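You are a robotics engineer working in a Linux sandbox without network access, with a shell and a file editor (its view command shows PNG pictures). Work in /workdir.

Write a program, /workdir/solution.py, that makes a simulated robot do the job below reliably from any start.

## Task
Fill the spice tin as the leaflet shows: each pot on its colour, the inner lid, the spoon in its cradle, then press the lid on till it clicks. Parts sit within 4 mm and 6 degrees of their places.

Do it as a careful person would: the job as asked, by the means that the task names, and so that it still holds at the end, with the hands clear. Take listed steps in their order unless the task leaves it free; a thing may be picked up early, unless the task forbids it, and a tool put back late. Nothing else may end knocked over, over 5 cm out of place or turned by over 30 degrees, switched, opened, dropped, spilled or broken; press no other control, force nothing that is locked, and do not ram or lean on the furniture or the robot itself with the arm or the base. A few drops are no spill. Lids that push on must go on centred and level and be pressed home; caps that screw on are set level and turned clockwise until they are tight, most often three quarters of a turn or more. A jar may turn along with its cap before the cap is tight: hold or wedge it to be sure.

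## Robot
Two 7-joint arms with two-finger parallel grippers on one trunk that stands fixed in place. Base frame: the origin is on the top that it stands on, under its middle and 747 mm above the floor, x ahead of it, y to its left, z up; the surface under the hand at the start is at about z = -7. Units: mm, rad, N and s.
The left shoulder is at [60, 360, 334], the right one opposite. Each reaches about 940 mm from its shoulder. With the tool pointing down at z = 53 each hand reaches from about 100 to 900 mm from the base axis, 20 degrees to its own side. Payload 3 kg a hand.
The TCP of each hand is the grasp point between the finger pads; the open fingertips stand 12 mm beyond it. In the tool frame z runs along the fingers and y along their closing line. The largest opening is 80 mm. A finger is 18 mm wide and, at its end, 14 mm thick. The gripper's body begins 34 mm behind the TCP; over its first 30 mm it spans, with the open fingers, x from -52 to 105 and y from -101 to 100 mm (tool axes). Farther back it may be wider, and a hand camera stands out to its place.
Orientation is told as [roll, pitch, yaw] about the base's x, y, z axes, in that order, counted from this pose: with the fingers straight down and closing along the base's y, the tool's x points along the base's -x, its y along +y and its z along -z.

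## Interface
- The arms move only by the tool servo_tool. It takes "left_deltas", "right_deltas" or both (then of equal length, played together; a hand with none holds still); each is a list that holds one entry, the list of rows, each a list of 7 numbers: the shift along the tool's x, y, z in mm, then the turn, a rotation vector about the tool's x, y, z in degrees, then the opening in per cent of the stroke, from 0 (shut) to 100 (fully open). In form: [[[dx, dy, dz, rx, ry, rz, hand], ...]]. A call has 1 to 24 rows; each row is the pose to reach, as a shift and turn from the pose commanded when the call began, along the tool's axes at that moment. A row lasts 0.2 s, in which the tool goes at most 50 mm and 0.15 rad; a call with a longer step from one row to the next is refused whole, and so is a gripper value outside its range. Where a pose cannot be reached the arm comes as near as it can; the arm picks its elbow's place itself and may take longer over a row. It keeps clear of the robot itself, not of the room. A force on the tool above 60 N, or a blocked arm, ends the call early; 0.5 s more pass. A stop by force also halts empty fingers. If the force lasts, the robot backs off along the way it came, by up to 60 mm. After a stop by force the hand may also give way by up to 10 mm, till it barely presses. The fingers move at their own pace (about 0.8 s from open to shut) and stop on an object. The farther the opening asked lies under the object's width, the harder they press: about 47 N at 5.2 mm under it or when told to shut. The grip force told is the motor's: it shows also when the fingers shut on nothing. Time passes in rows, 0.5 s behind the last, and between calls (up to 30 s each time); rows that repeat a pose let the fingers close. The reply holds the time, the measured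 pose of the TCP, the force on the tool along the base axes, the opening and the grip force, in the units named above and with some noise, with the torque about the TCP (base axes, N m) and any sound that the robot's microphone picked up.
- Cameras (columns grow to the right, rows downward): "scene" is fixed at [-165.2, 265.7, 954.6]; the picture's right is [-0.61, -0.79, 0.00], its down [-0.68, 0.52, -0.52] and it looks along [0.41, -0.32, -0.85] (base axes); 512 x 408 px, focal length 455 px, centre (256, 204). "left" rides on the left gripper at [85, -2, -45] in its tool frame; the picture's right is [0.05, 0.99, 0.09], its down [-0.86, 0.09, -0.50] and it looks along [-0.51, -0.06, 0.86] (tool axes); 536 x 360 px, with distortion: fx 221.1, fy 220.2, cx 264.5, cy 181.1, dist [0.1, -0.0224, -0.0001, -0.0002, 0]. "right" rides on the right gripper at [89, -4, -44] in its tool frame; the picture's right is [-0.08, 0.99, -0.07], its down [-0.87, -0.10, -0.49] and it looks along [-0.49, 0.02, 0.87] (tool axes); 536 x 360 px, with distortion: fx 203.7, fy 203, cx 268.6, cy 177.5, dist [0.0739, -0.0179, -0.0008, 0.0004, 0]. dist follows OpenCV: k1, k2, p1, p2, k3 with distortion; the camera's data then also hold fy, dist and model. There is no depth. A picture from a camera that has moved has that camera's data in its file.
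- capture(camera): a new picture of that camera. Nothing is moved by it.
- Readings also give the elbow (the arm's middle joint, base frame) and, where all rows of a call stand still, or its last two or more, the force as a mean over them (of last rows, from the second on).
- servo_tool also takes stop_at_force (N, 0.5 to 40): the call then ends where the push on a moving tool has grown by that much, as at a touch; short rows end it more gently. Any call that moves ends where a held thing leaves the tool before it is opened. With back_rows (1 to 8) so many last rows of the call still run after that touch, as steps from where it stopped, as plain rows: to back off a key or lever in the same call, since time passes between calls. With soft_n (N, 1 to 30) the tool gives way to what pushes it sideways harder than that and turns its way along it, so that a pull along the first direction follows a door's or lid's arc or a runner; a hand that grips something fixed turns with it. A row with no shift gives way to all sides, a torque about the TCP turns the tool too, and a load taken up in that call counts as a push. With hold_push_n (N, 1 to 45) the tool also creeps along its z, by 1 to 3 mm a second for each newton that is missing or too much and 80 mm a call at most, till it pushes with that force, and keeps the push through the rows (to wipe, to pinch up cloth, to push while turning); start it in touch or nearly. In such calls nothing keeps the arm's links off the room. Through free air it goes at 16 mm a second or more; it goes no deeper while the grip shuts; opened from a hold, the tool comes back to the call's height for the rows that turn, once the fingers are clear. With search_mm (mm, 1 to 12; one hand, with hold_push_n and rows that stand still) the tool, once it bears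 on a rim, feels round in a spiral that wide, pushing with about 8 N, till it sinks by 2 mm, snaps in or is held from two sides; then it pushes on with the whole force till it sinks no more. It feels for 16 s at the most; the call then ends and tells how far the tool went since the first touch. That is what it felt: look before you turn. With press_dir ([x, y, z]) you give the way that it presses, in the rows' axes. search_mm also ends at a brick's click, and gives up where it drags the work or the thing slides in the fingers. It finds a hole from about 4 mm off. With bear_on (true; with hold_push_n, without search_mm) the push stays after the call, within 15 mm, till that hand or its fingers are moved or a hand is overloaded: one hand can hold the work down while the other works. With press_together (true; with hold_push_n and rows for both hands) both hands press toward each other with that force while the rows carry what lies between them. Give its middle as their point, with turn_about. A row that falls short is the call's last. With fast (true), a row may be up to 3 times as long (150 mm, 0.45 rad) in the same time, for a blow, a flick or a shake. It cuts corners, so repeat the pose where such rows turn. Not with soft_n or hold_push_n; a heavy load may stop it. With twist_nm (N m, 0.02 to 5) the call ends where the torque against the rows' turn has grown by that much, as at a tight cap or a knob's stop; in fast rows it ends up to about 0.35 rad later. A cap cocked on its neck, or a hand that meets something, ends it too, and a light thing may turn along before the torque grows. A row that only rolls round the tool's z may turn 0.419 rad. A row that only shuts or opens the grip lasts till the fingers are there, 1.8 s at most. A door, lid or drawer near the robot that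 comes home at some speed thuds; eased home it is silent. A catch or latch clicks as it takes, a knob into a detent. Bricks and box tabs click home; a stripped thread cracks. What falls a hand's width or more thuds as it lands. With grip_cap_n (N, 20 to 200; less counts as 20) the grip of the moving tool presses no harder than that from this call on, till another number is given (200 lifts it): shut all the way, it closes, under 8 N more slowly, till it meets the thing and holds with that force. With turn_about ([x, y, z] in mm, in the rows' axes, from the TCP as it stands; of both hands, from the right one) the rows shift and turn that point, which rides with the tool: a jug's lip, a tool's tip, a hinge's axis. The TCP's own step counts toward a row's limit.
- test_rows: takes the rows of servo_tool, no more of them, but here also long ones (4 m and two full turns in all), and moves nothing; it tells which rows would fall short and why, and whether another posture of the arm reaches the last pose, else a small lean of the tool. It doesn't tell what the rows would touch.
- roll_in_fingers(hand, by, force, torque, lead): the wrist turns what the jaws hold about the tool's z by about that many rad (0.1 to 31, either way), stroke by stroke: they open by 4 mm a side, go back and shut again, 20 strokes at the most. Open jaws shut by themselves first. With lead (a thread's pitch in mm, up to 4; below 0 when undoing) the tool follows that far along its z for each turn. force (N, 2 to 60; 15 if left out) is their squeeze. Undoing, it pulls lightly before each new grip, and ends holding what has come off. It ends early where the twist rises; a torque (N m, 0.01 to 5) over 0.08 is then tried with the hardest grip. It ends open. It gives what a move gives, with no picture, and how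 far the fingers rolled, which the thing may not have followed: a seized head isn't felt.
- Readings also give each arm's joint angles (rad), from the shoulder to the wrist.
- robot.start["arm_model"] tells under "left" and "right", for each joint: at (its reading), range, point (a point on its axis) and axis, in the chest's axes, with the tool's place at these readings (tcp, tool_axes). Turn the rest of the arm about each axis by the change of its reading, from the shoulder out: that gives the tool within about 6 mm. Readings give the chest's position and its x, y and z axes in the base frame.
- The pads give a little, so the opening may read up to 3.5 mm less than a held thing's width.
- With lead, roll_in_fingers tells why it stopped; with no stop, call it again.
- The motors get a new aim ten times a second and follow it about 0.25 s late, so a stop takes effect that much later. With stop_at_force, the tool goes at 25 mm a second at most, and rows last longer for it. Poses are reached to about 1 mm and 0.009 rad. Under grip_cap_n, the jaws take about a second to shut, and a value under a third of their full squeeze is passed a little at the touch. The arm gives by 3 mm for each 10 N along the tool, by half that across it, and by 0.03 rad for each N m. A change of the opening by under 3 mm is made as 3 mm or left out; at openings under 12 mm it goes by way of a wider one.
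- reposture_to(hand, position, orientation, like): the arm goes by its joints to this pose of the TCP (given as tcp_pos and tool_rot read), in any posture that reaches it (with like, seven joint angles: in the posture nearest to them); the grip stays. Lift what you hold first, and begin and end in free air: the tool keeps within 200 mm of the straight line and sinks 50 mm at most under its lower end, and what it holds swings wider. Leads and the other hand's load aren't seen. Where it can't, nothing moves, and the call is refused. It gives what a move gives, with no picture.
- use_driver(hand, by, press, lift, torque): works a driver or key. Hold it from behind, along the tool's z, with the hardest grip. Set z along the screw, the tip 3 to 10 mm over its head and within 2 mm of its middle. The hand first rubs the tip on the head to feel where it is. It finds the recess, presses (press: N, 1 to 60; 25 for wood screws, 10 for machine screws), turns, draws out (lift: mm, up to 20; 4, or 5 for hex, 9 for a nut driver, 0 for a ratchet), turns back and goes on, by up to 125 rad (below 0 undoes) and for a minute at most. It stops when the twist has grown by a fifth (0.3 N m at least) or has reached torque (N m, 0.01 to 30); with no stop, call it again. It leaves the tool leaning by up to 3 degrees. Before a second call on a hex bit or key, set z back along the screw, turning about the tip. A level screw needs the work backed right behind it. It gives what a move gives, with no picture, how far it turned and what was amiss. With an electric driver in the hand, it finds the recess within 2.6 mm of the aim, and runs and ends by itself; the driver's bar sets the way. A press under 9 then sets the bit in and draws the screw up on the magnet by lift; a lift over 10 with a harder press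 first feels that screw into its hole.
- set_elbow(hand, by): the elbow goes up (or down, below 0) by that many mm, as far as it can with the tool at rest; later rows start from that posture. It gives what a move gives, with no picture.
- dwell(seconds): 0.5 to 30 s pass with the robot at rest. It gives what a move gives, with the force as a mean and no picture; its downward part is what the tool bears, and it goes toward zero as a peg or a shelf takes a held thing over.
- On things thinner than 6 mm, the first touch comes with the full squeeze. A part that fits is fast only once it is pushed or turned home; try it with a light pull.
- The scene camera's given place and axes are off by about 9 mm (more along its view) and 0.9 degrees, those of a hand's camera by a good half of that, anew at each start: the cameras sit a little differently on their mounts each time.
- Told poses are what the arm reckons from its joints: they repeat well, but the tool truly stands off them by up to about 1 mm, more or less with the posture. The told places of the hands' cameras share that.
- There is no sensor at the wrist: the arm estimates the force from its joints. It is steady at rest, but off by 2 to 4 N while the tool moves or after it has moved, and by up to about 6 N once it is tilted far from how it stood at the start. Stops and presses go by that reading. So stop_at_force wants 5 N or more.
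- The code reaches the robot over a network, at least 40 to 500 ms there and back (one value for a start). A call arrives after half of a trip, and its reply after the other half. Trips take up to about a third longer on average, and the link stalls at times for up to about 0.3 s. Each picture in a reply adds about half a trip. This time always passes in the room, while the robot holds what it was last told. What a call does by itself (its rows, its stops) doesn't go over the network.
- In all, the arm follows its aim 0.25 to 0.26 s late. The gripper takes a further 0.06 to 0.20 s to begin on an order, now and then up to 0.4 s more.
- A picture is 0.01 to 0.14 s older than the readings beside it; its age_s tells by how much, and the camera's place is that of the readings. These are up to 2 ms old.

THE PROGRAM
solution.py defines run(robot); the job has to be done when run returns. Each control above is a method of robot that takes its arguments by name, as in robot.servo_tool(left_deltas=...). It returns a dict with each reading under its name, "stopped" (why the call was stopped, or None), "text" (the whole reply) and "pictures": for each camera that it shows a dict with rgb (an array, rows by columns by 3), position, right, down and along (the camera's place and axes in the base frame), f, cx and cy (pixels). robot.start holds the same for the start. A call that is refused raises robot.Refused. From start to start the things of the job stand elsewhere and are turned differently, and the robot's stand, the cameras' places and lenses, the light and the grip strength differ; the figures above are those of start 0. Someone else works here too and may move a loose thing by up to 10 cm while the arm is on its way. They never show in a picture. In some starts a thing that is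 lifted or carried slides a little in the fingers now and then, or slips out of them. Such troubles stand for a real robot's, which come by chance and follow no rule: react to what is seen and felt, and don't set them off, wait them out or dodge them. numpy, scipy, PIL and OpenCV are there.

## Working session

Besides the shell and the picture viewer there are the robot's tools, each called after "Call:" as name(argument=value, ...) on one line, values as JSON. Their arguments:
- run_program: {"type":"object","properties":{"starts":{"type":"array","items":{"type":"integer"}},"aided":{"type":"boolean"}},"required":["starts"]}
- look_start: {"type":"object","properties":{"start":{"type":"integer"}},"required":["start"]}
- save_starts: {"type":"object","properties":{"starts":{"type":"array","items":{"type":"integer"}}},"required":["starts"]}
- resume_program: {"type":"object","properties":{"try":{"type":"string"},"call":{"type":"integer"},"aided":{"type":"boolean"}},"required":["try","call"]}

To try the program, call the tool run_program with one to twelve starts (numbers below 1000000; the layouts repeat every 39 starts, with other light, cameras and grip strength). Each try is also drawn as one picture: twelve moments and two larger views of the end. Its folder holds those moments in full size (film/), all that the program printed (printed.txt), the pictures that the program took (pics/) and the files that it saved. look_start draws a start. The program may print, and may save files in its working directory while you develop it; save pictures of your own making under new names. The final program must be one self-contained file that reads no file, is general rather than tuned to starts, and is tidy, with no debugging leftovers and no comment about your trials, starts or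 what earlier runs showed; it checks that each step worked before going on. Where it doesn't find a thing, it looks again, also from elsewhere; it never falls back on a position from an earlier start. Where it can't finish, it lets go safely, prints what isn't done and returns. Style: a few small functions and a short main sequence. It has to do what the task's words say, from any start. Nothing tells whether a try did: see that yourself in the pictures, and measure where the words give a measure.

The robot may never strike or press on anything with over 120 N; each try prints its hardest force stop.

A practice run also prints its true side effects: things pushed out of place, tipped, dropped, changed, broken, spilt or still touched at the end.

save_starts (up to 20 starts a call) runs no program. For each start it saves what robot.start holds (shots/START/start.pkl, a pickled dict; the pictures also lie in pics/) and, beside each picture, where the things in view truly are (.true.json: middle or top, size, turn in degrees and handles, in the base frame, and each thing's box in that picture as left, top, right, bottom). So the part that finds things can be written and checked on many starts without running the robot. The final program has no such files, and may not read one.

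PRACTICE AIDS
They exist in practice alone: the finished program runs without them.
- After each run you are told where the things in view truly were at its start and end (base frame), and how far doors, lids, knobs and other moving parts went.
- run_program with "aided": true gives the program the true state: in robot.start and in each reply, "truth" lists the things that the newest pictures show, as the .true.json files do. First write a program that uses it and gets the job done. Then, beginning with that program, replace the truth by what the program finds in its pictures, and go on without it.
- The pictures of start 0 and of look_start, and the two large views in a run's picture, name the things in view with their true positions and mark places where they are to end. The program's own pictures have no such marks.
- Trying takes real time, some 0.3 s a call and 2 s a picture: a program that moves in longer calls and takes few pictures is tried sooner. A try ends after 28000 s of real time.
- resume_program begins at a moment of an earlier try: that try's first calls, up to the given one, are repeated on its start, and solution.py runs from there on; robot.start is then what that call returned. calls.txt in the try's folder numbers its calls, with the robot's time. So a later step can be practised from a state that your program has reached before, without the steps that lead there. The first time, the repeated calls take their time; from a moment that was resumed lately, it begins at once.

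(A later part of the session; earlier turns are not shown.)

```bash
cd /workdir && sed -n 481,930p solution.py
```

```text
def pad_edges():
    """The dark pads' edges on the open fingers (tool frame): points, tangents and outward normals."""
    edges = [((8.5, 49.5, -3), (8.5, 49.5, 7), (0, 1, 0)), ((8.5, 41.5, 10), (8.5, 47.5, 10), (0, 0, 1)),
             ((-6, 48.7, -5.2), (7, 48.7, -5.2), (0, 1, 0))]
    rows = [np.array([point, unit(np.subtract(end, start)), outward]) * (1, side, 1)
            for start, end, outward in edges for point in np.linspace(start, end, 10) for side in (-1, 1)]
    return np.swapaxes(rows, 0, 1)


def centre_camera(arm, views):
    """Correct the place of a hand's camera by where it sees that hand's open fingers."""
    points, tangents, outward = pad_edges()
    from_tool = inv(views[0].pose) @ views[0].tool
    shade = np.median([view.tone.mean(axis=2) for view in views], axis=0)
    tries = lattice(range(-12, 13), range(-12, 13), range(-20, 21, 2)) @ from_tool[:3, :3]
    outside, inside = (sample(shade, views[0].pixels(apply(from_tool, tries[:, None] + points + side * outward)))
                       for side in (1.0, -1.0))
    rough = tries[np.argmax(np.clip(outside - inside, -0.5, 0.5).sum(axis=1))]

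    def outline(view, placed):
        shown = view.shows(apply(placed, points), past_fingers=False)
        return points[shown], tangents[shown]

    fine, _ = align(views, outline, lambda x, view: inv(view.pose) @ view.tool @ shift(*rough + x),
                    np.full(3, 3.0), reach=2)
    arm.camera_fix = shift(*-rough - fine) @ arm.camera_fix


def measure_tin(tin, views):
    """Fit the tin's pose and size together with the way each camera is turned on its mount."""
    def posed(x):
        pose = tin.pose @ shift(*x[:3]) @ turn(z=x[3])
        return Thing(tin.name, TIN, tin.scale + x[4], pose)

    def fixed(x, arm):
        return turn(*x[5:8] if arm.side == "left" else x[8:]) @ arm.camera_fix

    x, score = align(views, outliner(tin),
                     lambda x, view: inv(view.tool @ fixed(x, view.arm) @ view.mount) @ posed(x).frame,
                     np.array([8, 8, 8, 0.1, 0.04] + 6 * [0.01]), reach=14)
    for arm in {view.arm for view in views}:
        arm.camera_fix = fixed(x, arm)
    return posed(x), score


def read_wells(tin, views):
    """The tin, turned as in the leaflet, and the seat of each colour in it."""
    for arm in {view.arm for view in views}:
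        own = [view for view in views if view.arm is arm]
        board = colours_at(apply(tin.frame, at_height(loop(125), 0)), own, [tin])
        arm.white = arm.white * np.median(board[board[:, 2] >= np.median(board[:, 2])], axis=0)
    floors = [colours_at(apply(tin.frame @ shift(*well), TIN.skin), views, [tin]) for well in WELLS]
    gaps = [[colour_gap(floor, colour) for floor in floors] for colour in POT_COLOURS.values()]
    wells = dict(zip(POT_COLOURS, at_height(WELLS, FLOOR)[linear_sum_assignment(gaps)[1]]))
    yaw = turn(z=np.arctan2(wells["orange"][1], wells["orange"][0]))
    return tin.at(tin.pose @ yaw), {name: shift(*apply(inv(yaw), well)) for name, well in wells.items()}


def mismatch(thing, colour, views, covers, share=0.35):
    """How unlike that colour the thing looks, counting it against it if a pot's colour is nearer."""
    if colour is None:
        return CLOSE_COLOUR / 2
    seen = colours_at(apply(thing.frame, thing.shape.skin), facing(views, thing.middle, 4), [thing, *covers])
    gap, rival = colour_gap(seen, colour, share), min(colour_gap(seen, other, share) for other in POT_COLOURS.values())
    return gap + (gap - rival if thing.shape is POT else 0)


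def tiles_in_colour(guess, views, area, covers):
    """The small tiles of the area that stand out most in the colour of the guess (a thing at the origin)."""
    centres, width = tiling(area, 30)
    placed = [guess.at(shift(x, y) @ guess.pose) for x, y in centres]
    gaps = np.array([mismatch(one, guess.colour, views, covers, 0.6) for one in placed])
    round_about = np.array([np.quantile(gaps[norm(centres - centre, axis=1) < 80], 0.4) for centre in centres])
    return Tiles(centres[np.argsort(gaps - 0.6 * round_about)[:16]], width)


def clashes(thing, other):
    """Whether two things can't both be where they seem to be."""
    is_twin = thing.shape is other.shape and norm(thing.middle - other.middle) < 1.3 * thing.radius
    return is_twin or other.distance(thing.corners).min() < -12


def search(group, guesses, views, tiles, known):
    """Look for things of one shape on the tiles. Gives a merit and a pose for each that is found."""
    def gaps(one):
        return np.array([mismatch(one, thing.colour, views, known) for thing in group])

    def doubt(one):
        """Against a find: that it is sunk into other things, leans on nothing, or is far from where the thing was."""
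        spaces = [other.distance(one.corners) for other in known]
        is_afloat = one.offset(one.settled().pose)[1] > 20 and all(space.min() > 8 for space in spaces)
        was = [min(norm(one.middle - thing.middle), 200) for thing in group if thing.pose is not None]
        return 1.5 * sum(np.mean(space < -1.5) for space in spaces) + 0.15 * is_afloat + sum(was) / 1500

    roughs = (one for one in itertools.islice(hunt(guesses, views, tiles), 200) if gaps(one).min() < 1.1 * FAR_COLOUR)
    fits = [fit(rough, views, known) for rough in itertools.islice(roughs, 15 + 6 * len(group))]
    fits += [fit(one.at(one.pose @ shift(z=36 * one.scale) @ DOWN), views, known)
             for one, score in fits if one.is_toppled and score > FAIR_FIT]
    found, merits = [], []
    for one, score in sorted(fits, key=lambda pair: doubt(pair[0]) - pair[1]):
        if score > 0.6 * FAIR_FIT and not any(clashes(one, other) for other in found):
            one, score = refit(one, views, known)
            gap = gaps(one)
            if score > 0.85 * FAIR_FIT and gap.min() < FAR_COLOUR and not any(clashes(one, other) for other in known):
                found.append(one)
                merits.append(np.maximum(score - gap / 2 - 1.3 * np.maximum(gap - CLOSE_COLOUR, 0) - doubt(one), 0))
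    pairs = zip(*linear_sum_assignment(np.reshape(merits, (-1, len(group))), maximize=True))
    return {group[k]: (merits[n][k], found[n].pose) for n, k in pairs if merits[n][k] > 0.1}


# ---------------------------------------------------------------- moving

class Trouble(Exception):
    """A step did not work out."""


class NoWay(Trouble):
    """An arm can't get to where it is wanted."""


def hand_points(opening, tip):
    """Points on the hand (tool frame), with the fingers counted as far out as tip."""
    finger = np.vstack([lattice(np.linspace(-9, 9, 5), np.linspace(0, 14, 4), [tip]),
                        *(lattice((-9, 9), [y], [z]) for y, z in ((15, -5), (20, -13), (25, -21), (26, -30)))])
    fingers = [(finger + (0, opening / 2, 0)) * (1, side, 1) for side in (-1, 1)]
    body = [lattice((-20, 20), range(-98, 99, 7), [-34]), lattice((-32, 32), range(-100, 101, 20), (-52, -85))]
    camera = [lattice(range(62, 123, 12), (-22, 0, 22), [-38]), lattice((-52, 120), (-20, 20), (-55, -80))]
    wrist = [at_height(loop(46)[::6], z) for z in (-115, -150, -200, -260)]
    return np.vstack(fingers + body + camera + wrist)


class Arm:
    """One arm with its hand and camera."""

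    def __init__(self, robot, side):
        self.robot, self.side, self.sign = robot, side, 1 if side == "left" else -1
        self.shoulder = np.add(robot.start["chest position"], robot.start["arm_model"][side]["point"][0])
        self.camera_fix, self.white = np.eye(4), np.ones(3)
        self.width, self.load, self.clicked, self.dead_ends = 80.0, None, False, []
        self.read(robot.start)

    def read(self, reply):
        pose = shift(*reply[self.side + "_tcp_pos"])
        pose[:3, :3] = Rotation.from_euler("xyz", reply[self.side + "_tool_rot"]).as_matrix() @ DOWN[:3, :3]
        if self.load:
            self.load.pose = pose @ inv(self.pose) @ self.load.pose
        self.pose, self.opening, self.view = pose, reply[self.side + "_opening"], None
        self.elbow = reply[self.side + "_elbow"] - self.shoulder
        self.clicked |= bool(re.search("heard:.*(click|snap)", reply["text"]))
        return reply

    def look(self):
        self.view = self.view or View(self, self.robot.capture(camera=self.side)["pictures"][self.side])
        return self.view

    def rows(self, poses):
        steps = inv(self.pose) @ np.array(poses)
        turns = Rotation.from_matrix(steps[:, :3, :3]).as_rotvec(degrees=True)
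        for last, this in zip(turns, turns[1:]):  # count on past half a turn
            this -= 360 * unit(this) * (norm(this - last) > 180)
        return {self.side + "_deltas": [np.c_[steps[:, :3, 3], turns, [self.width / 0.8] * len(steps)].tolist()]}

    def reaches(self, poses):
        """How many of the poses the arm could go through in turn."""
        try:
            short = re.search(r"fall short: row (\d+)", self.robot.test_rows(**self.rows(poses))["text"])
        except self.robot.Refused:
            return 0
        return int(short[1]) - 1 if short else len(poses)

    def follow(self, corners, pace=45.0, retreat=True, **options):
        """Go through the poses, by pace mm a row. True if a touch that was asked for ends the move."""
        path = [self.pose]
        for corner in corners:
            last, step = path[-1], inv(path[-1]) @ corner
            spin = Rotation.from_matrix(step[:3, :3]).as_rotvec()
            count = int(max(norm(step[:3, 3]) / pace, norm(spin) / 0.13)) + 1
            path += [last @ shift(*step[:3, 3] * k) @ turn(*spin * k) for k in np.arange(1, count + 1) / count]
        for k in range(1, len(path), 24):
            reply = self.read(self.robot.servo_tool(**self.rows(path[k:k + 24]), **options))
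            if reply["stopped"] and "as was asked" in reply["text"]:
                return True
            if "blocked" in reply["text"] and retreat:
                self.follow([path[k - 1]], retreat=False)
            if reply["stopped"] or "out of reach" in reply["text"]:
                raise Trouble(f"the {self.side} arm stopped: {reply['stopped'] or 'out of reach'}")
        return False

    def rise(self, height, pace=45.0):
        """Go up to that height, aslant if the way straight up is barred."""
        lift, aside = height - self.pose[2, 3], (-160, -80, -30, 0, 30, 80, 160)
        if lift > 3:
            tops = [shift(*way) @ self.pose for way in sorted(lattice(aside, aside, [lift]), key=norm)]
            self.follow([next((top for top in tops if self.reaches([top])), tops[0])], pace)

    def grip(self, width):
        self.width = width
        self.read(self.robot.servo_tool(**self.rows([self.pose] * 3)))

    def bear_down(self, **options):
        """Press the held thing lightly straight down."""
        down = (-self.pose[2, :3]).tolist()
        self.read(self.robot.servo_tool(**self.rows([self.pose] * 3), hold_push_n=9, press_dir=down, **options))

    def polar(self, pose):
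        """A pose as bearing, radius, height, two leans and the roll, seen from the shoulder."""
        x, y, _ = pose[:3, 3] - self.shoulder
        local = turn(z=-np.arctan2(y, x)) @ pose @ DOWN
        roll = wrap(heading(local) + self.sign * np.pi / 4) - self.sign * np.pi / 4
        lean = Rotation.from_matrix((local @ turn(z=-roll))[:3, :3]).as_rotvec()
        return np.array([np.arctan2(y, x), np.hypot(x, y), pose[2, 3], lean[0], lean[1], roll])

    def unpolar(self, bearing, radius, z, lean_x, lean_y, roll):
        place = shift(*self.shoulder[:2]) @ turn(z=bearing) @ shift(radius, 0, z)
        return place @ turn(lean_x, lean_y) @ turn(z=roll) @ DOWN

    def route(self, start, end, berth=320):
        """Poses along the straight way, bent so that it gives the shoulder a berth."""
        first, last = self.polar(start), self.polar(end)
        share, sweep = np.arange(1, 7) / 6, (last[0] - first[0]) / np.pi
        way = first + np.outer(share, last - first)
        chord = np.sinc(sweep) / sum(k * np.sinc(k * sweep) / r for k, r in ((1 - share, first[1]), (share, last[1])))
        swerve = 400 * np.minimum(share, 1 - share) * min(1, 3 * abs(sweep) + abs(last[5] - first[5]) / 2)
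        way[:, 1] = np.maximum(chord, np.minimum(way[:, 1] + swerve, berth))
        return [self.unpolar(*row) for row in way]

    def strain(self, poses):
        """How awkward the poses are for the arm; infinite where they are out of its reach."""
        axes = np.swapaxes(poses[..., :3, :3], -1, -2)
        flange = poses[..., :3, 3] - 207 * axes[..., 2, :] - self.shoulder
        outward = unit(np.einsum("...ij,...j", axes[..., :2, :2], flange[..., :2]))
        wrist = flange - 88 * np.einsum("...i,...ij", outward, axes[..., :2, :])
        reach, from_other_arm = norm(wrist, axis=-1), np.hypot(wrist[..., 0], wrist[..., 1] + 2 * self.shoulder[1])
        roll = np.abs(wrap(np.arctan2(-outward[..., 1], -outward[..., 0]) + self.sign * np.pi / 4))
        cost = ((reach - np.clip(reach, 260, 650)) / 25) ** 2 + (215 / reach) ** 20
        cost += (roll / 2) ** 4 + (230 / from_other_arm) ** 12
        return np.where((reach > 188) & (reach < 708) & (roll < 2.75) & (from_other_arm > 185), cost, np.inf)

    def is_splayed(self):
        """Whether the elbow has swung far out to one side."""
        x, y = unit((self.pose @ shift(z=-207))[:2, 3] - self.shoulder[:2])
        return abs(self.elbow @ (-y, x, 0)) > 160

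    def reposture(self, pose, twist=0.0):
        """Go by the joints, elbow up, with the shoulder twisted against the upper arm by that much."""
        bearing, *_, roll = self.polar(pose)
        try:
            reply = self.read(self.robot.reposture_to(
                hand=self.side, position=pose[:3, 3].tolist(),
                orientation=Rotation.from_matrix((pose @ DOWN)[:3, :3]).as_euler("xyz").tolist(),
                like=[twist - self.sign * bearing, 0, -twist, 2.3, 0, 0.85, self.sign * roll]))
        except self.robot.Refused as refusal:
            raise NoWay(f"the {self.side} arm finds no way: {refusal}") from refusal
        if reply["stopped"]:
            raise Trouble(f"the {self.side} arm stopped: {reply['stopped']}")


# ---------------------------------------------------------------- the workplace

AREA = (60, -780), (660, 900)
# Where the left camera looks to cover the table: x, y, distance, yaw, pitch. The right one mirrors it.
INNER_SIGHTS = [(350, 290, 400, 0, 0.4), (310, 170, 340, 0, 0.7), (340, 60, 380, -0.9, 0.4)]
OUTER_SIGHTS = [(360, 380, 400, 0.9, 0.4), (340, 550, 400, 0, 0.5), (340, 660, 380, 1.2, 0.3)]
CAMERA, GAZE = shift(87, 0, -45), np.array([-0.5, 0, 0.87])  # roughly, in the tool frame
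HIGH = 320  # a hand at this height passes over the leaflet
UPRIGHT = 510  # at this reach the upper arm stands upright, so that the shoulder can be twisted freely
LEANS = np.radians([-55, -43, -36, -28, -20, -10, 0, 10, 20, 26, 32, 38, 45, 57, 70])
# Grips on a toppled pot: place along its axis, width, depth of the fingertips past the axis, the tool's two leans.
RESCUES = ([(46.5, 15.5, depth, 0, lean) for depth in (5, -1) for lean in (-90, -70, -45, 45, 60, 75, 90)]
           + [(z, 55, depth, 0, lean) for z, depth in ((18, 8), (9, 0), (18, -4), (27, -4), (18, -12), (27, -12))
              for lean in (-150, -120, -90, -60, *range(45, 170, 15))]
           + [(width / 2, width, depth, lean, 0) for width, depth in ((36, -12), (53, 4)) for lean in (-90, 90)])
Move = namedtuple("Move", "cost take leave opening width")
TRUNK = Thing("trunk", pose=np.eye(4), shape=TIN._replace(tubes=[disc(75, -60, 290)] + [
    (60, y, 0, radius, -60, top) for y in (-360, 360) for radius, top in ((104, 130), (86, 600))]))


def viewpoint(target, distance, yaw, pitch):
    """The tool pose from which the hand's camera faces the target."""
    return shift(*target) @ turn(z=yaw) @ turn(y=pitch) @ DOWN @ inv(CAMERA) @ shift(*-distance * GAZE)


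def grips(part):
    """Ways to hold a part: the tool's poses in its frame before and after the fingers shut, openings and prices.

    There is a row for each kind of grip and a column for each yaw. Fingers that come down askew
    turn the part into line as they shut.
    """
    scale = part.scale
    kinds = [(shift(scale * x, 0, scale * tips + 12 * np.cos(lean) + 8 * np.sin(abs(lean))), askew,
              turn(y=lean) @ DOWN, scale * width, 15 + 38 * askew ** 2, price)
             for width, tips, x, askew, price in part.shape.holds for lean in LEANS]
    if part.is_toppled:
        kinds = [(shift(z=scale * z), 0, turn(*np.radians(leans)) @ DOWN @ shift(z=depth - 12), scale * width, 9,
                  0.7 * (12 - depth) * np.sin(np.radians(norm(leans)))) for z, width, depth, *leans in RESCUES]
    yaws = np.array([turn(z=yaw) for yaw in around(2 if part.shape is SPOON else 24)])
    rows = [(place @ yaws @ turn(z=askew) @ tool, place @ yaws @ tool, width + play, width, price)
            for place, askew, tool, width, play, price in kinds]
    return map(np.array, zip(*rows))


class Bench:
    """The two arms, of which one works while the other stands aside, and what is known of the things."""

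    def __init__(self, robot):
        self.arms = [Arm(robot, "left"), Arm(robot, "right")]
        self.arm, self.aside = self.arms[0], {}
        self.tin = self.layout = self.wells = None
        self.parts, self.seated = [], []
        self.taken_at = self.swung_to = None
        self.slants = itertools.cycle((1.0, -1.5, -2.4, 1.6, -0.8))

    def known(self, *left_out):
        names = [thing.name for thing in left_out]
        return [thing for thing in [self.tin, *self.parts] if thing.pose is not None and thing.name not in names]

    def base(self, part):
        """The thing that has the part's seat: the inner lid for the spoon, else the tin."""
        return self.parts[-3] if part.shape is SPOON else self.tin

    def goal(self, part, stop=None):
        """Where the part is to go: to a stopover, or to its seat, with the play between its base and the tin halved."""
        base, tin = self.base(part), self.tin
        seat = shift(*(base.middle + tin.middle)[:2] / 2, tin.pose[2, 3]) @ turn(z=heading(base.pose + tin.pose))
        return seat @ shift(*tin.scale * part.seat[:3, 3]) if stop is None else stop

    def is_over_tin(self, pose):
        return pose is not None and norm((pose - self.tin.pose)[:2, 3]) < self.tin.radius

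    def is_covered(self):
        return self.is_over_tin(self.parts[-1].pose)

    @property
    def area(self):
        """The stretch of the table on which parts are sought: what the hands can work on beside the tin."""
        return np.clip([self.layout[:2, 3] - 720, self.layout[:2, 3] + 720], *AREA)

    @property
    def clearance(self):
        """The height of a hand from which a held part passes over the tin."""
        return self.layout[2, 3] + 130 * self.tin.scale + 12

    def above(self, poses):
        lifted = np.array(poses)
        lifted[..., 2, 3] = np.maximum(poses[..., 2, 3], self.clearance)
        return lifted

    def crowding(self, poses, hand, things, least_gap=2):
        """How near the hand comes to anything at these poses; infinite where it would touch."""
        points = hand @ np.swapaxes(poses[..., :3, :3], -1, -2) + poses[..., None, :3, 3]
        beside, behind, up = np.moveaxis(apply(inv(self.layout), points), -1, 0)
        leaflet = 205 + 0.45 * up - behind
        gap = np.min([up + BOARD, 830 - np.abs(beside), np.maximum(leaflet, 4 + leaflet / 30)]
                     + [thing.distance(points) for thing in things + [TRUNK]], axis=(0, -1))
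        return np.where(gap > least_gap, 30 / (np.abs(gap - least_gap) + 1), np.inf)

    def costs(self, arm, part, pose, holds, openings):
        """The cost of each of these grips on the part at that pose."""
        tools, there = pose @ holds, part.at(pose)
        costs = arm.strain(np.linspace(tools, self.above(tools), 3)).max(axis=0)
        costs += 12 * (1 + np.minimum(holds[..., 2, 2], tools[..., 2, 2]))  # leaning
        for gap in (apart(tools, tried) for tried in arm.dead_ends):
            costs += np.where(gap < 0.01, np.inf, 20 * np.exp(-(gap / 35) ** 2))
        costs[tools[..., 2, 2] > -0.48] = np.inf
        near = [thing for thing in self.known(part) if thing.distance(there.middle) < 280]
        tip, least_gap = (12, 0) if part.is_toppled else (6, 2)
        for opening, (back, weight) in itertools.product(set(openings), ((0, 0.8), (18, 0.2), (40, 0.2))):
            chosen, hand = np.isfinite(costs) & (openings == opening)[:, None], hand_points(opening, tip) - (0, 0, back)
            costs[chosen] += weight * self.crowding(tools[chosen], hand, near + [there], least_gap)
        return costs

    def best_move(self, arm, part, stop):
        """The cheapest move that brings a part to its goal."""
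        goal, (takes, leaves, openings, widths, prices) = self.goal(part, stop), grips(part)
        total = (self.costs(arm, part, part.pose, takes, openings)[:, :, None]
                 + self.costs(arm, part, goal, leaves, openings)[:, None] + prices[:, None, None])
        total[np.any(takes != leaves, axis=(1, 2, 3))] += np.inf if stop is None else 4
        if (part.pose - self.layout)[2, 3] < SPOON_REST / 2:  # down here a wide sweep may catch on the spoon's rest
            total[openings - widths > 40] += 25
        if part.shape.is_round:
            total += 0.3 * np.abs(wrap(around(24) + heading(goal) - around(24)[:, None] - heading(part.pose)))
        else:
            total += np.where(np.eye(takes.shape[1]), 0, np.inf)
        row, i, j = np.unravel_index(np.argmin(total), total.shape)
        return Move(total[row, i, j], part.pose @ takes[row, i], goal @ leaves[row, j], openings[row], widths[row])

    def plan(self, part, stop):
        """The best move that the working arm can really make, if need be from another posture."""
        arm = self.arm
        for _ in range(16):
            move = self.best_move(arm, part, stop)
            if move.cost == np.inf:
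                break
            arm.width = move.opening
            over, play = self.above(move.take), [shift(x, y, -3) @ move.leave for x, y in lattice((-3, 3), (-3, 3))]
            there = [*arm.route(arm.pose, over), move.take, over]
            onward = arm.route(over, self.above(move.leave)) + play
            reached = 0 if arm in self.aside else arm.reaches(there + onward)
            if reached == len(there + onward):
                return move
            arm.dead_ends.append(move.take if reached < len(there) else move.leave)
            if self.swing(move.take):
                arm.dead_ends.pop()
        raise Trouble(f"the {arm.side} arm can't move the {part.name}")

    def swing(self, pose):
        """Bring the arm into its natural posture, high above a pose or short of it. False if it already stands so."""
        arm = self.arm
        bearing, radius, *_, roll = arm.polar(pose)
        over, short = (arm.unpolar(share * bearing, np.clip(radius, 380, 480), HIGH, 0, 0, roll) for share in (1, 0.6))
        if arm.pose is self.swung_to and min(apart(over, arm.pose), apart(short, arm.pose)) < 80:
            return False
        arm.rise(HIGH)
        try:
            arm.reposture(over)
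        except NoWay:
            arm.reposture(short)
        self.aside.pop(arm, None)
        self.swung_to = arm.pose
        return True

    def travel(self, *poses):
        """Bring the working hand to the first of these poses above the things to which it finds a way."""
        arm = self.arm
        for pose, afresh in itertools.product(poses, (False, True)):
            is_far = norm((pose - arm.pose)[:2, 3]) > 100
            if afresh or arm in self.aside or (is_far and arm.is_splayed() and not arm.load):
                self.swing(pose)
            for route in (arm.route(arm.pose, pose, berth) for berth in (320, 400)):
                if arm.reaches(route) == len(route):
                    arm.follow(route, pace=25 if arm.load else 45)
                    return
        raise NoWay(f"the {arm.side} arm finds no way")

    def room(self, arm):
        """How far a hand may go to its side. There may be a wall beyond the work and the robot's own width."""
        return 320 if self.layout is None else np.clip(arm.sign * self.layout[1, 3] + 670, 320, 780)

    def use(self, arm):
        """Work with this arm. The other stands aside, its upper arm upright and its slim side toward the work."""
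        for other in self.arms:
            if other is not arm and self.aside.get(other, 0) < self.room(other) - 20:
                bearing = np.arcsin((other.sign * self.room(other) - other.shoulder[1]) / UPRIGHT)
                toward = other.polar(self.layout @ DOWN)[0] if self.room(other) > 400 else -other.sign * 0.6
                other.rise(HIGH)
                other.reposture(other.unpolar(bearing, UPRIGHT, HIGH, 0, 0, 0), other.sign * (bearing - toward))
                self.aside[other] = self.room(other)
        self.arm = arm

    def use_nearer(self, spot):
```

```bash
cd /workdir && sed -n 931,1363p solution.py
```

```text
        """Change to the other arm if the hand is empty and that arm is much nearer to the spot."""
        if not self.arm.load:
            self.use(min(self.arms, key=lambda arm: norm(spot - arm.shoulder) + 450 * (arm is not self.arm)))

    def look_at(self, target, slant=0.0, distance=270, pitch=0.25, earlier=()):
        """A picture of the target from about that angle beside the line from the shoulder, unlike earlier ones."""
        arm, tries = self.arm, lattice(around(24) - np.pi, (-0.4, -0.15, 0.1, 0.35, 0.6, 0.85))
        bearing = arm.polar(shift(*target) @ DOWN)[0]
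        poses = np.array([self.above(viewpoint(target, distance, bearing + yaw, lean)) for yaw, lean in tries])
        cost = arm.strain(poses) + self.crowding(poses, hand_points(80, 12), [])
        cost += (tries - (slant, pitch)) ** 2 @ (3, 8)
        for view in earlier:
            parallax = norm(unit((poses @ CAMERA)[:, :3, 3] - target) - unit(view.pose[:3, 3] - target), axis=1)
            cost += 8 * np.exp(-(parallax / 0.25) ** 2)
        self.travel(*poses[np.argsort(cost)[:np.isfinite(cost).sum()][:40:8]])
        return arm.look()

    def survey(self, arm, sights):
        """Pictures of the table from those sights for which the arm has room."""
        views = []
        self.use(arm)
        for x, y, distance, yaw, pitch in sights:
            if y < self.room(arm):
                arm.rise(HIGH - 80)
                self.travel(viewpoint((x, arm.sign * y, 0), distance, arm.sign * yaw, pitch))
                views.append(arm.look())
        return views


# ---------------------------------------------------------------- finding

# The merit of a find that ends a search, and the least that counts near the old place and in a last, wide search.
SURE_FIND, NEAR_FIND, WIDE_FIND = 0.45, 0.27, 0.18


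def find_tin(bench, views):
    """Find the tin in a survey, then measure it and true up the cameras from close by."""
    guesses = [Thing("tin", TIN, scale, shift(z=6) @ turn(z=yaw))
               for scale, yaw in lattice((0.93, 1.0, 1.07), around(24)[:4])]
    fits = [fit(rough, views, spread=(8, 8, 8, 0, 0, 0.1), reach=14)
            for rough in itertools.islice(hunt(guesses, views, tiling(AREA)), 9)]
    if not fits:
        return False
    tin, _ = measure_tin(max(fits, key=lambda pair: pair[1])[0], views)
    bench.tin, _ = read_wells(tin, views)
    bench.layout = bench.tin.pose
    for arm in bench.arms[::-1]:
        views += bench.survey(arm, OUTER_SIGHTS)
        views += [bench.look_at(tin.middle, arm.sign * slant, 220) for slant in (0.4, -0.8, -2.0)]
    tin, score = measure_tin(tin, views)
    bench.tin, bench.wells = read_wells(tin, views)
    bench.layout = bench.tin.pose
    return score > GOOD_FIT


def find_everything(bench):
    """Survey the table for the tin and the parts, and look again for any that is missing."""
    for _ in range(3):
        views = []
        for arm in bench.arms:
            views += bench.survey(arm, INNER_SIGHTS)
            centre_camera(arm, views[-len(INNER_SIGHTS):])
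        if find_tin(bench, views):
            break
    else:
        raise Trouble("the tin is nowhere to be seen")
    kinds = [[(name + " pot", POT, POT_COLOURS[name], seat) for name, seat in bench.wells.items()],
             [("inner lid", INNER_LID, CHARCOAL, shift(z=LEDGE))],
             [("spoon", SPOON, BRASS, CRADLE)], [("lid", LID, WALNUT, shift(z=LID_SEAT))]]
    for kind in kinds:
        group = [Thing(name, shape, bench.tin.scale, None, colour, seat) for name, shape, colour, seat in kind]
        levels = [2, -BOARD] + [SPOON_REST + 2] * (group[0].shape is SPOON)
        guesses = restings(group[0], bench.layout[2, 3] + np.array(levels))
        for part, (_, pose) in search(group, guesses, views, tiling(bench.area), bench.known()).items():
            update(bench, part, pose)
        bench.parts += group
    for part in bench.parts:
        if part.pose is None:
            with suppress(Trouble):  # it is sought again when its turn comes
                find(bench, part)


def model_of(bench, thing, contents):
    """What to match to the pictures for this thing (the tin with those contents), and what may hide it."""
    if thing is bench.tin:
        return joined(thing, contents), bench.known(thing, *contents)
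    return thing, bench.known(thing)


def update(bench, thing, pose, covers=()):
    """Note a new pose. The tin takes its contents along; a level part stands at one of a few heights."""
    if thing is bench.tin:
        if any(cover.is_wide and bench.is_over_tin(cover.pose) for cover in covers):
            pose = pose @ turn(z=heading(inv(pose) @ thing.pose))  # the round rim alone shows no turn
        for part in bench.seated:
            part.pose = pose @ inv(thing.pose) @ part.pose
    elif thing is not bench.arm.load and pose[2, 2] > 0.9995:
        levels, limit = [-BOARD, 0, thing.scale * SPOON_REST * (thing.shape is SPOON)], 4.5
        if bench.is_over_tin(pose):
            levels, limit = [thing.scale * thing.seat[2, 3]], 2
        change = min(bench.layout[2, 3] - pose[2, 3] + np.array(levels), key=abs)
        pose = shift(z=change * (abs(change) < limit)) @ pose
    thing.pose = pose


def track(bench, thing, *earlier):
    """Update a thing's pose from the present picture and earlier ones. False if it isn't near its old place."""
    view, is_tin, is_held = bench.arm.look(), thing is bench.tin, thing is bench.arm.load
    model, covers = model_of(bench, thing, [part for part in bench.seated if part.shape is POT])
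    seen, score = refit(model, [view, *earlier], covers, ON_TABLE if is_tin else IN_HAND if is_held else AT_REST)
    least = FAIR_FIT if is_tin or norm(seen.middle - model.middle) < 4 else GOOD_FIT
    if score < least or not (is_held or mismatch(seen, thing.colour, [view], covers) < FAR_COLOUR):
        return False
    update(bench, thing, seen.pose, covers)
    return True


def is_there(bench, part):
    """Whether the present picture by itself shows the part at its noted pose."""
    return fit(part, [bench.arm.look()], bench.known(part), AT_REST, reach=3)[1] > FAIR_FIT / 2


def whereabouts(bench, model, views, area, covers):
    """Guesses at how a lost thing may rest, likeliest first, and the tiles on which to try them."""
    board, tiles = bench.layout[2, 3], tiling(area)
    if model.seat is None:
        yield [model.at(shift(z=board) @ turn(z=heading(model.pose) + yaw)) for yaw in (-0.3, 0, 0.3)], tiles
        return
    for levels in ((-BOARD, 2, 10), [RIM - 6]):
        yield restings(model, board + np.array(levels)), tiles
    ways = [((-8, LEDGE), [0.2]), ([-4], (0.4, 0.65))]
    if model.shape is POT:
        tiles = tiles_in_colour(model.at(shift(z=board + 8)), views, area, covers)
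        ways = [((-BOARD, 3, 40), [1.57]), ((-BOARD, 3), [2.43]), ((-8, 8, 24, 40), (0, 0.3, 0.6, 0.9, 1.25, 1.9))]
    for levels, tilts in ways:
        yield restings(model, board + np.array(levels), tilts), tiles


def seek(bench, thing, views, area, least_merit):
    """Search an area for a thing that has been moved or has fallen."""
    (model, covers), finds = model_of(bench, thing, bench.seated), [(0, None)]
    for guesses, tiles in whereabouts(bench, model, views, area, covers):
        finds += search([model], guesses, views, tiles, covers).values()
        merit, pose = max(finds, key=lambda pair: pair[0])
        if merit > SURE_FIND:
            break
    if merit > least_merit:
        update(bench, thing, pose, covers)
    return merit > least_merit


def find_nearby(bench, thing, views, anew):
    """Look for a thing round its old place, from several sides. Adds its pictures to the views."""
    spot = np.r_[thing.middle[:2], bench.layout[2, 3] + 30]
    bench.use_nearer(spot)
    views.append(bench.look_at(spot, 0, 250, 0.45))
    if not anew and track(bench, thing):
        return True
    for slant in itertools.islice(bench.slants, 2):
        views.append(bench.look_at(spot, bench.arm.sign * slant, 290, 0.1, views))
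    return seek(bench, thing, views, (spot[:2] - 180, spot[:2] + 180), NEAR_FIND)


def comb(bench):
    """Pictures of the whole table: from high up, then from closer by and from other sides each time."""
    views = [view for arm in bench.arms for view in bench.survey(arm, INNER_SIGHTS + OUTER_SIGHTS)]
    for spot in apply(bench.layout, lattice((400, 220, -200, -380), (-70, 90), [0])):
        with suppress(NoWay):
            bench.use_nearer(spot)
            views.append(bench.look_at(spot, bench.arm.sign * next(bench.slants), 290, 0.1))
    return views


def find(bench, thing, anew=False):
    """Bring a thing's pose up to date, looking ever more widely unless it is at its old place."""
    views = [bench.arm.look()]
    if thing.pose is not None:
        with suppress(NoWay):
            if (not anew and track(bench, thing)) or find_nearby(bench, thing, views, anew):
                return
    if not bench.arm.load:
        views += comb(bench)
    if not seek(bench, thing, views, bench.area, WIDE_FIND):
        raise Trouble(f"the {thing.name} is nowhere to be seen")


# ---------------------------------------------------------------- the job

Step = namedtuple("Step", "cost part arm stop")
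NO_STEP = Step(np.inf, None, None, None)
AWKWARD, VERY_AWKWARD = 32, 75
NUDGES = (0, 0), (0, 0), (2.3, 0), (-1.2, 2), (-1.2, -2), (1.2, 2), (-2.3, 0), (1.2, -2)  # for a part that catches


def cheapest(*steps):
    return min(steps, key=lambda step: step.cost)


def easiest(bench, part, stop=None):
    """The cheapest step that brings the part to its goal. An arm with little room is spared."""
    return cheapest(*(
        Step(bench.best_move(arm, part, stop).cost + 4 * (arm is not bench.arm) + 9 * (bench.room(arm) < 480),
             part, arm, stop) for arm in bench.arms))


def free_places(bench, part):
    """Poses beside the tin in which the part could be stood."""
    spots = [bench.layout @ shift(x, y) for x, y in lattice(range(-240, 321, 80), (-60, 20, 100))]
    return [spot @ turn(z=yaw) for spot in spots for yaw in around(1 if part.shape.is_round else 4)
            if all(norm((other.middle - spot[:3, 3])[:2]) > other.radius + part.radius + 15 for other in bench.known())]


def landings(part):
    """How a part may be left on a free place, and a cost for each way.

    A toppled pot is left aslant, so that it falls onto its foot, or else lying handy for a new grip.
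    """
    if not part.is_toppled:
        return [(np.eye(4), 0)]
    slants = [(turn(z=way) @ turn(x=0.65), 0) for way in around(6)] + [(turn(x=np.pi / 2), 40)]
    return [(part.resting(slant @ shift(z=-part.height / 3), 1).pose, cost) for slant, cost in slants]


def stopover(bench, part, best):
    """The cheapest step that stands the part down where it can be taken anew, unless the given step is cheaper."""
    for place in free_places(bench, part):
        onward = easiest(bench, part.at(place)).cost + 5
        for landing, extra in landings(part):
            if onward + extra + 12 < best.cost:
                step = easiest(bench, part, place @ landing)
                best = cheapest(best, step._replace(cost=step.cost + onward + extra))
    return best


def next_step(bench, part):
    """Bring the part to its seat, or to a stopover, or else first move a neighbour out of the way."""
    step = NO_STEP if bench.is_covered() or part.is_toppled else easiest(bench, part)
    if step.cost > AWKWARD:
        step = stopover(bench, part, step)
    for other in bench.known(part, bench.tin, *bench.seated) if step.cost > VERY_AWKWARD else []:
        if other.distance(part.middle) < 80 and (aside := stopover(bench, other, NO_STEP)).cost < VERY_AWKWARD:
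            return aside
    if step.cost == np.inf:
        raise Trouble(f"the {part.name} is out of reach")
    return step


def grasp(bench, part, stop):
    """Come down to the part, looking twice on the way, and shut the fingers on it. Returns the move."""
    arm = bench.arm
    bench.travel(bench.above(bench.plan(part, stop).take))
    if not track(bench, part):
        raise Trouble(f"the {part.name} has moved")
    from_above, move = arm.look(), bench.plan(part, stop)
    hold = inv(part.pose) @ move.take
    arm.dead_ends.append(move.take)  # until it has worked
    bench.travel(bench.above(move.take))
    touched = arm.follow([move.take @ shift(z=-32)], stop_at_force=12)
    if touched or not (track(bench, part, from_above) and is_there(bench, part)):
        raise Trouble(f"the way to the {part.name} has changed")
    take = part.pose @ hold
    arm.follow([take @ shift(z=-back) for back in (24, 7, 4.5, 2.5, 1, 0)], pace=4, stop_at_force=9)
    is_on_board = arm.pose[2, 3] < bench.layout[2, 3] + 15
    if norm((take - arm.pose)[:3, 3]) < 5 or is_on_board:
        arm.grip(0)
    if not 0.6 * move.width < arm.opening < move.width + 5:
        raise Trouble(f"the fingers missed the {part.name}")
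    arm.dead_ends.pop()
    return move._replace(take=take)


def pick_up(bench, part, stop):
    """Take the part and lift it. Returns the tool pose that would leave it at its goal."""
    arm, move = bench.arm, grasp(bench, part, stop)
    short = shift(*(inv(arm.pose) @ move.take)[:3, 3] * (1, 0, 1))
    part.pose = arm.pose @ short @ inv(move.leave) @ bench.goal(part, stop)
    arm.load, bench.taken_at = part, arm.pose
    arm.follow([shift(z=12) @ arm.pose], pace=8)
    arm.rise(bench.clearance, pace=20)
    return move.leave


def lower(bench, part, goal):
    """Look at the part in the hand and lower it onto the goal till it bears. True if it got there."""
    arm, as_taken = bench.arm, part.pose
    track(bench, part)
    slack = (4.3 if part.shape is LID else 5) + max(0, (part.pose - as_taken)[2, 3])
    if part.shape.is_round:
        goal = goal @ turn(z=heading(inv(goal) @ part.pose))
    leave = goal @ inv(part.pose) @ arm.pose
    off_wall = shift(*(bench.tin.pose - goal)[:2, 3] * 0.035) @ leave
    way_in = [shift(z=-6) @ bench.above(off_wall), shift(z=22) @ off_wall, shift(z=17) @ leave]
    bears = arm.follow(way_in, stop_at_force=10)
    for top, bottom in ((16, 8), (7, -4)):
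        bears = bears or arm.follow([shift(z=top) @ leave, shift(z=bottom) @ leave], pace=2, stop_at_force=7)
    for feeling in ({}, {"search_mm": 5}):  # a pot on its well's rim is pushed, then circled till it sinks
        if part.shape is POT and bench.is_over_tin(goal) and slack <= (arm.pose - leave)[2, 3] < slack + 10:
            arm.bear_down(**feeling)
    return (arm.pose - leave)[2, 3] < slack


def press_home(arm):
    """Press the held lid down, harder each time, till it clicks."""
    for preload in (0, 3, 5):
        if not arm.clicked:
            arm.follow([shift(z=-preload) @ arm.pose], pace=2)
        if not arm.clicked:
            arm.follow([shift(z=-28) @ arm.pose], pace=1.2, stop_at_force=37)


def set_down(bench, part, leave, stop):
    """Carry the held part to its goal and set it down there. Only a small part leaves the goal in sight."""
    arm, hold = bench.arm, inv(bench.goal(part, stop)) @ leave
    in_sight = [] if stop is not None or part.is_wide else dict.fromkeys([bench.tin, bench.base(part)])
    bench.travel(bench.above(leave))
    for nudge in NUDGES:
        for base in in_sight:
            if not track(bench, base):
                find(bench, base)
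                bench.travel(bench.above(bench.goal(part) @ hold))
        if lower(bench, part, shift(*nudge) @ bench.goal(part, stop)):
            break
        arm.rise(bench.clearance, pace=15)
    else:
        raise Trouble(f"the {part.name} doesn't go in")
    if part.shape is LID and stop is None:
        press_home(arm)
    if part.shape is SPOON:  # the fingertips bear on the cradle's rim
        arm.follow([shift(z=1.5) @ arm.pose])
    part.pose[2, 3] = bench.goal(part, stop)[2, 3]


def let_go(bench):
    """Open the fingers a little and rise. Returns a picture taken on the way."""
    arm = bench.arm
    arm.load = None
    if arm.width == 0:
        arm.grip(max(arm.opening, 11) + 9)
    arm.follow([arm.pose @ shift(z=-8), arm.pose @ shift(z=-25)])
    close_by = arm.look()
    arm.rise(bench.clearance, pace=25)
    return close_by


def back_off(bench):
    """After a mishap: set down what the hand still holds, if possible where it was taken, and rise."""
    arm = bench.arm
    if arm.load:
        arm.grip(0)
    if arm.load and arm.opening > 4 and not is_closed(bench):
        with suppress(Trouble):
            arm.rise(bench.clearance, pace=15)
            bench.travel(bench.above(bench.taken_at))
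        with suppress(Trouble):
            arm.follow([shift(z=(bench.taken_at - arm.pose)[2, 3]) @ arm.pose], stop_at_force=9)
    let_go(bench)


def is_closed(bench):
    """Whether the lid is on the tin and its click was heard."""
    return bench.is_covered() and any(arm.clicked for arm in bench.arms)


def is_seated(bench, part):
    if part.shape is LID:
        return is_closed(bench)
    distance, angle = part.offset(bench.goal(part))
    return distance < (2.5 if part.shape is SPOON else 3.3) and angle < (7 if part.shape is POT else 4)


def move_part(bench, step):
    """Carry out a step, then see where the part and the tin are."""
    _, part, arm, stop = step
    bench.use(arm)
    if stop is None and part.is_wide:
        bench.look_at(bench.tin.middle)
        find(bench, bench.tin)
        bench.use(arm)
    set_down(bench, part, pick_up(bench, part, stop), stop)
    close_by = let_go(bench)
    is_sure = part.pose[2, 2] > 0.95 and track(bench, part, close_by)
    if not is_sure or (stop is None and not is_seated(bench, part)):
        find(bench, part, anew=True)
    if stop is None and not bench.is_covered() and not track(bench, bench.tin, close_by):
        find(bench, bench.tin)


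def put_in(bench, part, unsure):
    """Get one part onto its seat, starting afresh after each mishap."""
    reason = "it doesn't sit right"
    for _ in range(10):
        try:
            if unsure:
                back_off(bench)
                find(bench, part, anew=True)
                if not bench.is_covered():
                    find(bench, bench.tin)
            if not is_seated(bench, part):
                move_part(bench, next_step(bench, part))
            if is_seated(bench, part):
                return bench.seated.append(part)
            unsure = False
        except Trouble as trouble:
            print(f"Mishap with the {part.name}: {trouble}.")
            unsure, reason = True, trouble
    raise Trouble(f"the {part.name} is not in place ({reason})")


def put_in_layer(bench, layer):
    """Put the parts in one by one, then see from several sides that all are in place."""
    for part in layer:
        put_in(bench, part, unsure=part.pose is None)
    views = [bench.look_at(bench.tin.middle, bench.arm.sign * slant, 230, 0.1) for slant in (-1.2, -0.3, 0.6)]
    for part in layer:
        bench.seated.remove(part)
        put_in(bench, part, unsure=not (track(bench, part, *views[:-1]) and is_seated(bench, part)))


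def run(robot):
    bench = Bench(robot)
    try:
        find_everything(bench)
        *pots, inner_lid, spoon, lid = bench.parts
        for layer in (pots, [inner_lid, spoon], [lid]):
            put_in_layer(bench, layer)
        print("Done: the tin is filled and its lid has clicked home.")
    except (Trouble, robot.Refused) as trouble:
        left = ", ".join(part.name for part in bench.parts if part not in bench.seated)
        print(f"Stopped: {trouble}. Not put in: {left or 'all parts'}.")
        with suppress(Trouble, robot.Refused):
            back_off(bench)
    with suppress(Trouble, robot.Refused):
        bench.arm.rise(HIGH)
```

```bash
cd /workdir && python3 tmp/sheet.py 056 && python3 tmp/chk.py 056; ls runs/056_start1195; head -150 runs/056_start1195/calls.txt | cut -c1-170
```

```text
runs/056_start1193 86 [324, 397, 443]
runs/056_start1194 78 [281, 351, 392]
runs/056_start1195 141 [477, 695]
runs/056_start1196 107 [425, 498, 544]
runs/056_start1197 83 [284, 386, 426]
runs/056_start1198 96 [356, 424, 463]
runs/056_start1199 84 [313, 381, 424]
runs/056_start1200 102 [386, 458, 501]
runs/056_start1201 84 [308, 377, 415]
runs/056_start1202 89 [289, 400, 438]
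runs/056_start1203 88 [285, 382, 424]
runs/056_start1204 78 [276, 344, 381]
056_start1193 4 fit [0.8 0.6 0.7] | inner -0.3 deg 0.6 mm | spoon -0.1 deg, 1.8 mm (tin) 1.3 mm (cradle)
056_start1194 4 fit [0.8 0.7 0.9] | inner +0.7 deg 0.8 mm | spoon +2.1 deg, 0.6 mm (tin) 0.8 mm (cradle)
056_start1195 not measured
056_start1196 4 fit [0.8 0.7 0.7] | inner -0.5 deg 1.5 mm | spoon +0.7 deg, 1.4 mm (tin) 0.3 mm (cradle)
056_start1197 4 fit [0.8 0.7 0.8] | inner -0.4 deg 0.4 mm | spoon -0.8 deg, 2.6 mm (tin) 2.0 mm (cradle)
056_start1198 not measured
056_start1199 4 fit [0.8 0.7 0.9] | inner -0.1 deg 0.6 mm | spoon +1.1 deg, 0.5 mm (tin) 0.2 mm (cradle)
056_start1200 4 fit [0.8 0.7 0.8] | inner -0.4 deg 0.5 mm | spoon -1.7 deg, 0.8 mm (tin) 0.5 mm (cradle)
056_start1201 4 fit [0.8 0.7 0.9] | inner +0.3 deg 0.7 mm | spoon +0.3 deg, 0.5 mm (tin) 0.4 mm (cradle)
056_start1202 4 fit [0.8 0.7 0.8] | inner -0.8 deg 1.6 mm | spoon -0.3 deg, 1.0 mm (tin) 2.9 mm (cradle)
056_start1203 4 fit [0.8 0.7 0.9] | inner -0.4 deg 0.8 mm | spoon +0.5 deg, 0.2 mm (tin) 1.1 mm (cradle)
056_start1204 4 fit [0.7 0.6 0.5] | inner +0.6 deg 0.3 mm | spoon -0.3 deg, 1.5 mm (tin) 0.8 mm (cradle)
calls.txt
film
film.png
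pics
printed.txt
solution.py
1 1.7 s reposture_to
2 1.8 s test_rows
3 3.9 s servo_tool
4 4.1 s capture
5 4.3 s test_rows
6 6.2 s servo_tool
7 6.3 s capture
8 6.6 s test_rows
9 9.6 s servo_tool
10 9.8 s capture
11 10.2 s test_rows
12 11.1 s servo_tool
13 13.6 s reposture_to
14 15.2 s reposture_to
15 15.3 s test_rows
16 17.2 s servo_tool
17 17.4 s capture
18 17.6 s test_rows
19 20.2 s servo_tool
20 20.4 s capture
21 20.6 s test_rows
22 23.7 s servo_tool
23 23.9 s capture
24 32.8 s reposture_to
25 33.0 s test_rows
26 38.0 s servo_tool
27 38.2 s capture
28 38.4 s test_rows
29 41.5 s servo_tool
30 41.7 s capture
31 41.9 s test_rows
32 45.0 s servo_tool
33 45.2 s capture
34 45.4 s test_rows
35 50.7 s servo_tool
36 50.8 s capture
37 51.2 s test_rows
38 55.0 s servo_tool
39 55.1 s capture
40 55.4 s test_rows
41 58.5 s servo_tool
42 58.6 s capture
43 58.9 s test_rows
44 60.1 s servo_tool
45 63.7 s reposture_to
46 66.3 s reposture_to
47 66.4 s test_rows
48 68.3 s servo_tool
49 68.5 s capture
50 68.7 s test_rows
51 71.9 s servo_tool
52 72.0 s capture
53 72.3 s test_rows
54 76.5 s servo_tool
55 76.7 s capture
56 76.9 s test_rows
57 80.0 s servo_tool
58 80.2 s capture
59 80.4 s test_rows
60 83.5 s servo_tool
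61 83.6 s capture
62 113.8 s test_rows
63 114.0 s test_rows
64 118.3 s servo_tool
65 118.5 s capture
66 119.0 s test_rows
67 119.1 s test_rows
68 121.0 s servo_tool
69 124.3 s servo_tool
70 124.5 s capture
71 127.9 s servo_tool
72 129.4 s servo_tool
73 130.4 s servo_tool
74 130.6 s test_rows
75 132.3 s servo_tool
76 132.4 s test_rows
77 136.9 s servo_tool
78 137.1 s capture
79 140.7 s servo_tool
80 142.5 s servo_tool
81 143.8 s servo_tool
82 160.6 s servo_tool
83 160.8 s test_rows
84 162.4 s servo_tool
85 162.6 s capture
86 166.2 s servo_tool
87 168.1 s servo_tool
88 169.4 s servo_tool
89 186.3 s servo_tool
90 186.4 s test_rows
91 188.1 s servo_tool
92 188.2 s capture
93 191.9 s servo_tool
94 193.8 s servo_tool
95 195.1 s servo_tool
96 212.0 s servo_tool
97 212.1 s test_rows
98 213.8 s servo_tool
99 213.9 s capture
100 217.8 s servo_tool
101 219.8 s servo_tool
102 221.0 s servo_tool
103 237.9 s servo_tool
104 238.1 s test_rows
105 239.7 s servo_tool
106 239.9 s capture
107 243.5 s servo_tool
108 245.4 s servo_tool
109 246.7 s servo_tool
110 263.5 s servo_tool
111 263.7 s test_rows
112 265.4 s servo_tool
113 265.5 s capture
114 269.1 s servo_tool
115 271.2 s servo_tool
116 272.5 s servo_tool
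117 289.4 s servo_tool
118 289.5 s test_rows
119 291.2 s servo_tool
120 291.4 s capture
121 295.0 s servo_tool
122 296.9 s servo_tool
123 298.2 s servo_tool
124 315.1 s servo_tool
125 315.2 s test_rows
126 316.9 s servo_tool
127 317.0 s capture
128 320.7 s servo_tool
129 322.8 s servo_tool
130 324.0 s servo_tool
131 340.9 s servo_tool
132 341.0 s test_rows
133 342.7 s servo_tool
134 344.0 s servo_tool
135 344.1 s test_rows
136 345.0 s servo_tool
137 345.2 s test_rows
138 349.2 s servo_tool
139 353.8 s servo_tool
140 355.2 s servo_tool
141 356.3 s servo_tool
142 356.4 s capture
143 356.7 s test_rows
144 358.0 s servo_tool
145 358.1 s capture
146 358.4 s test_rows
147 360.2 s servo_tool
148 360.4 s capture
149 360.7 s test_rows
150 363.7 s servo_tool
```

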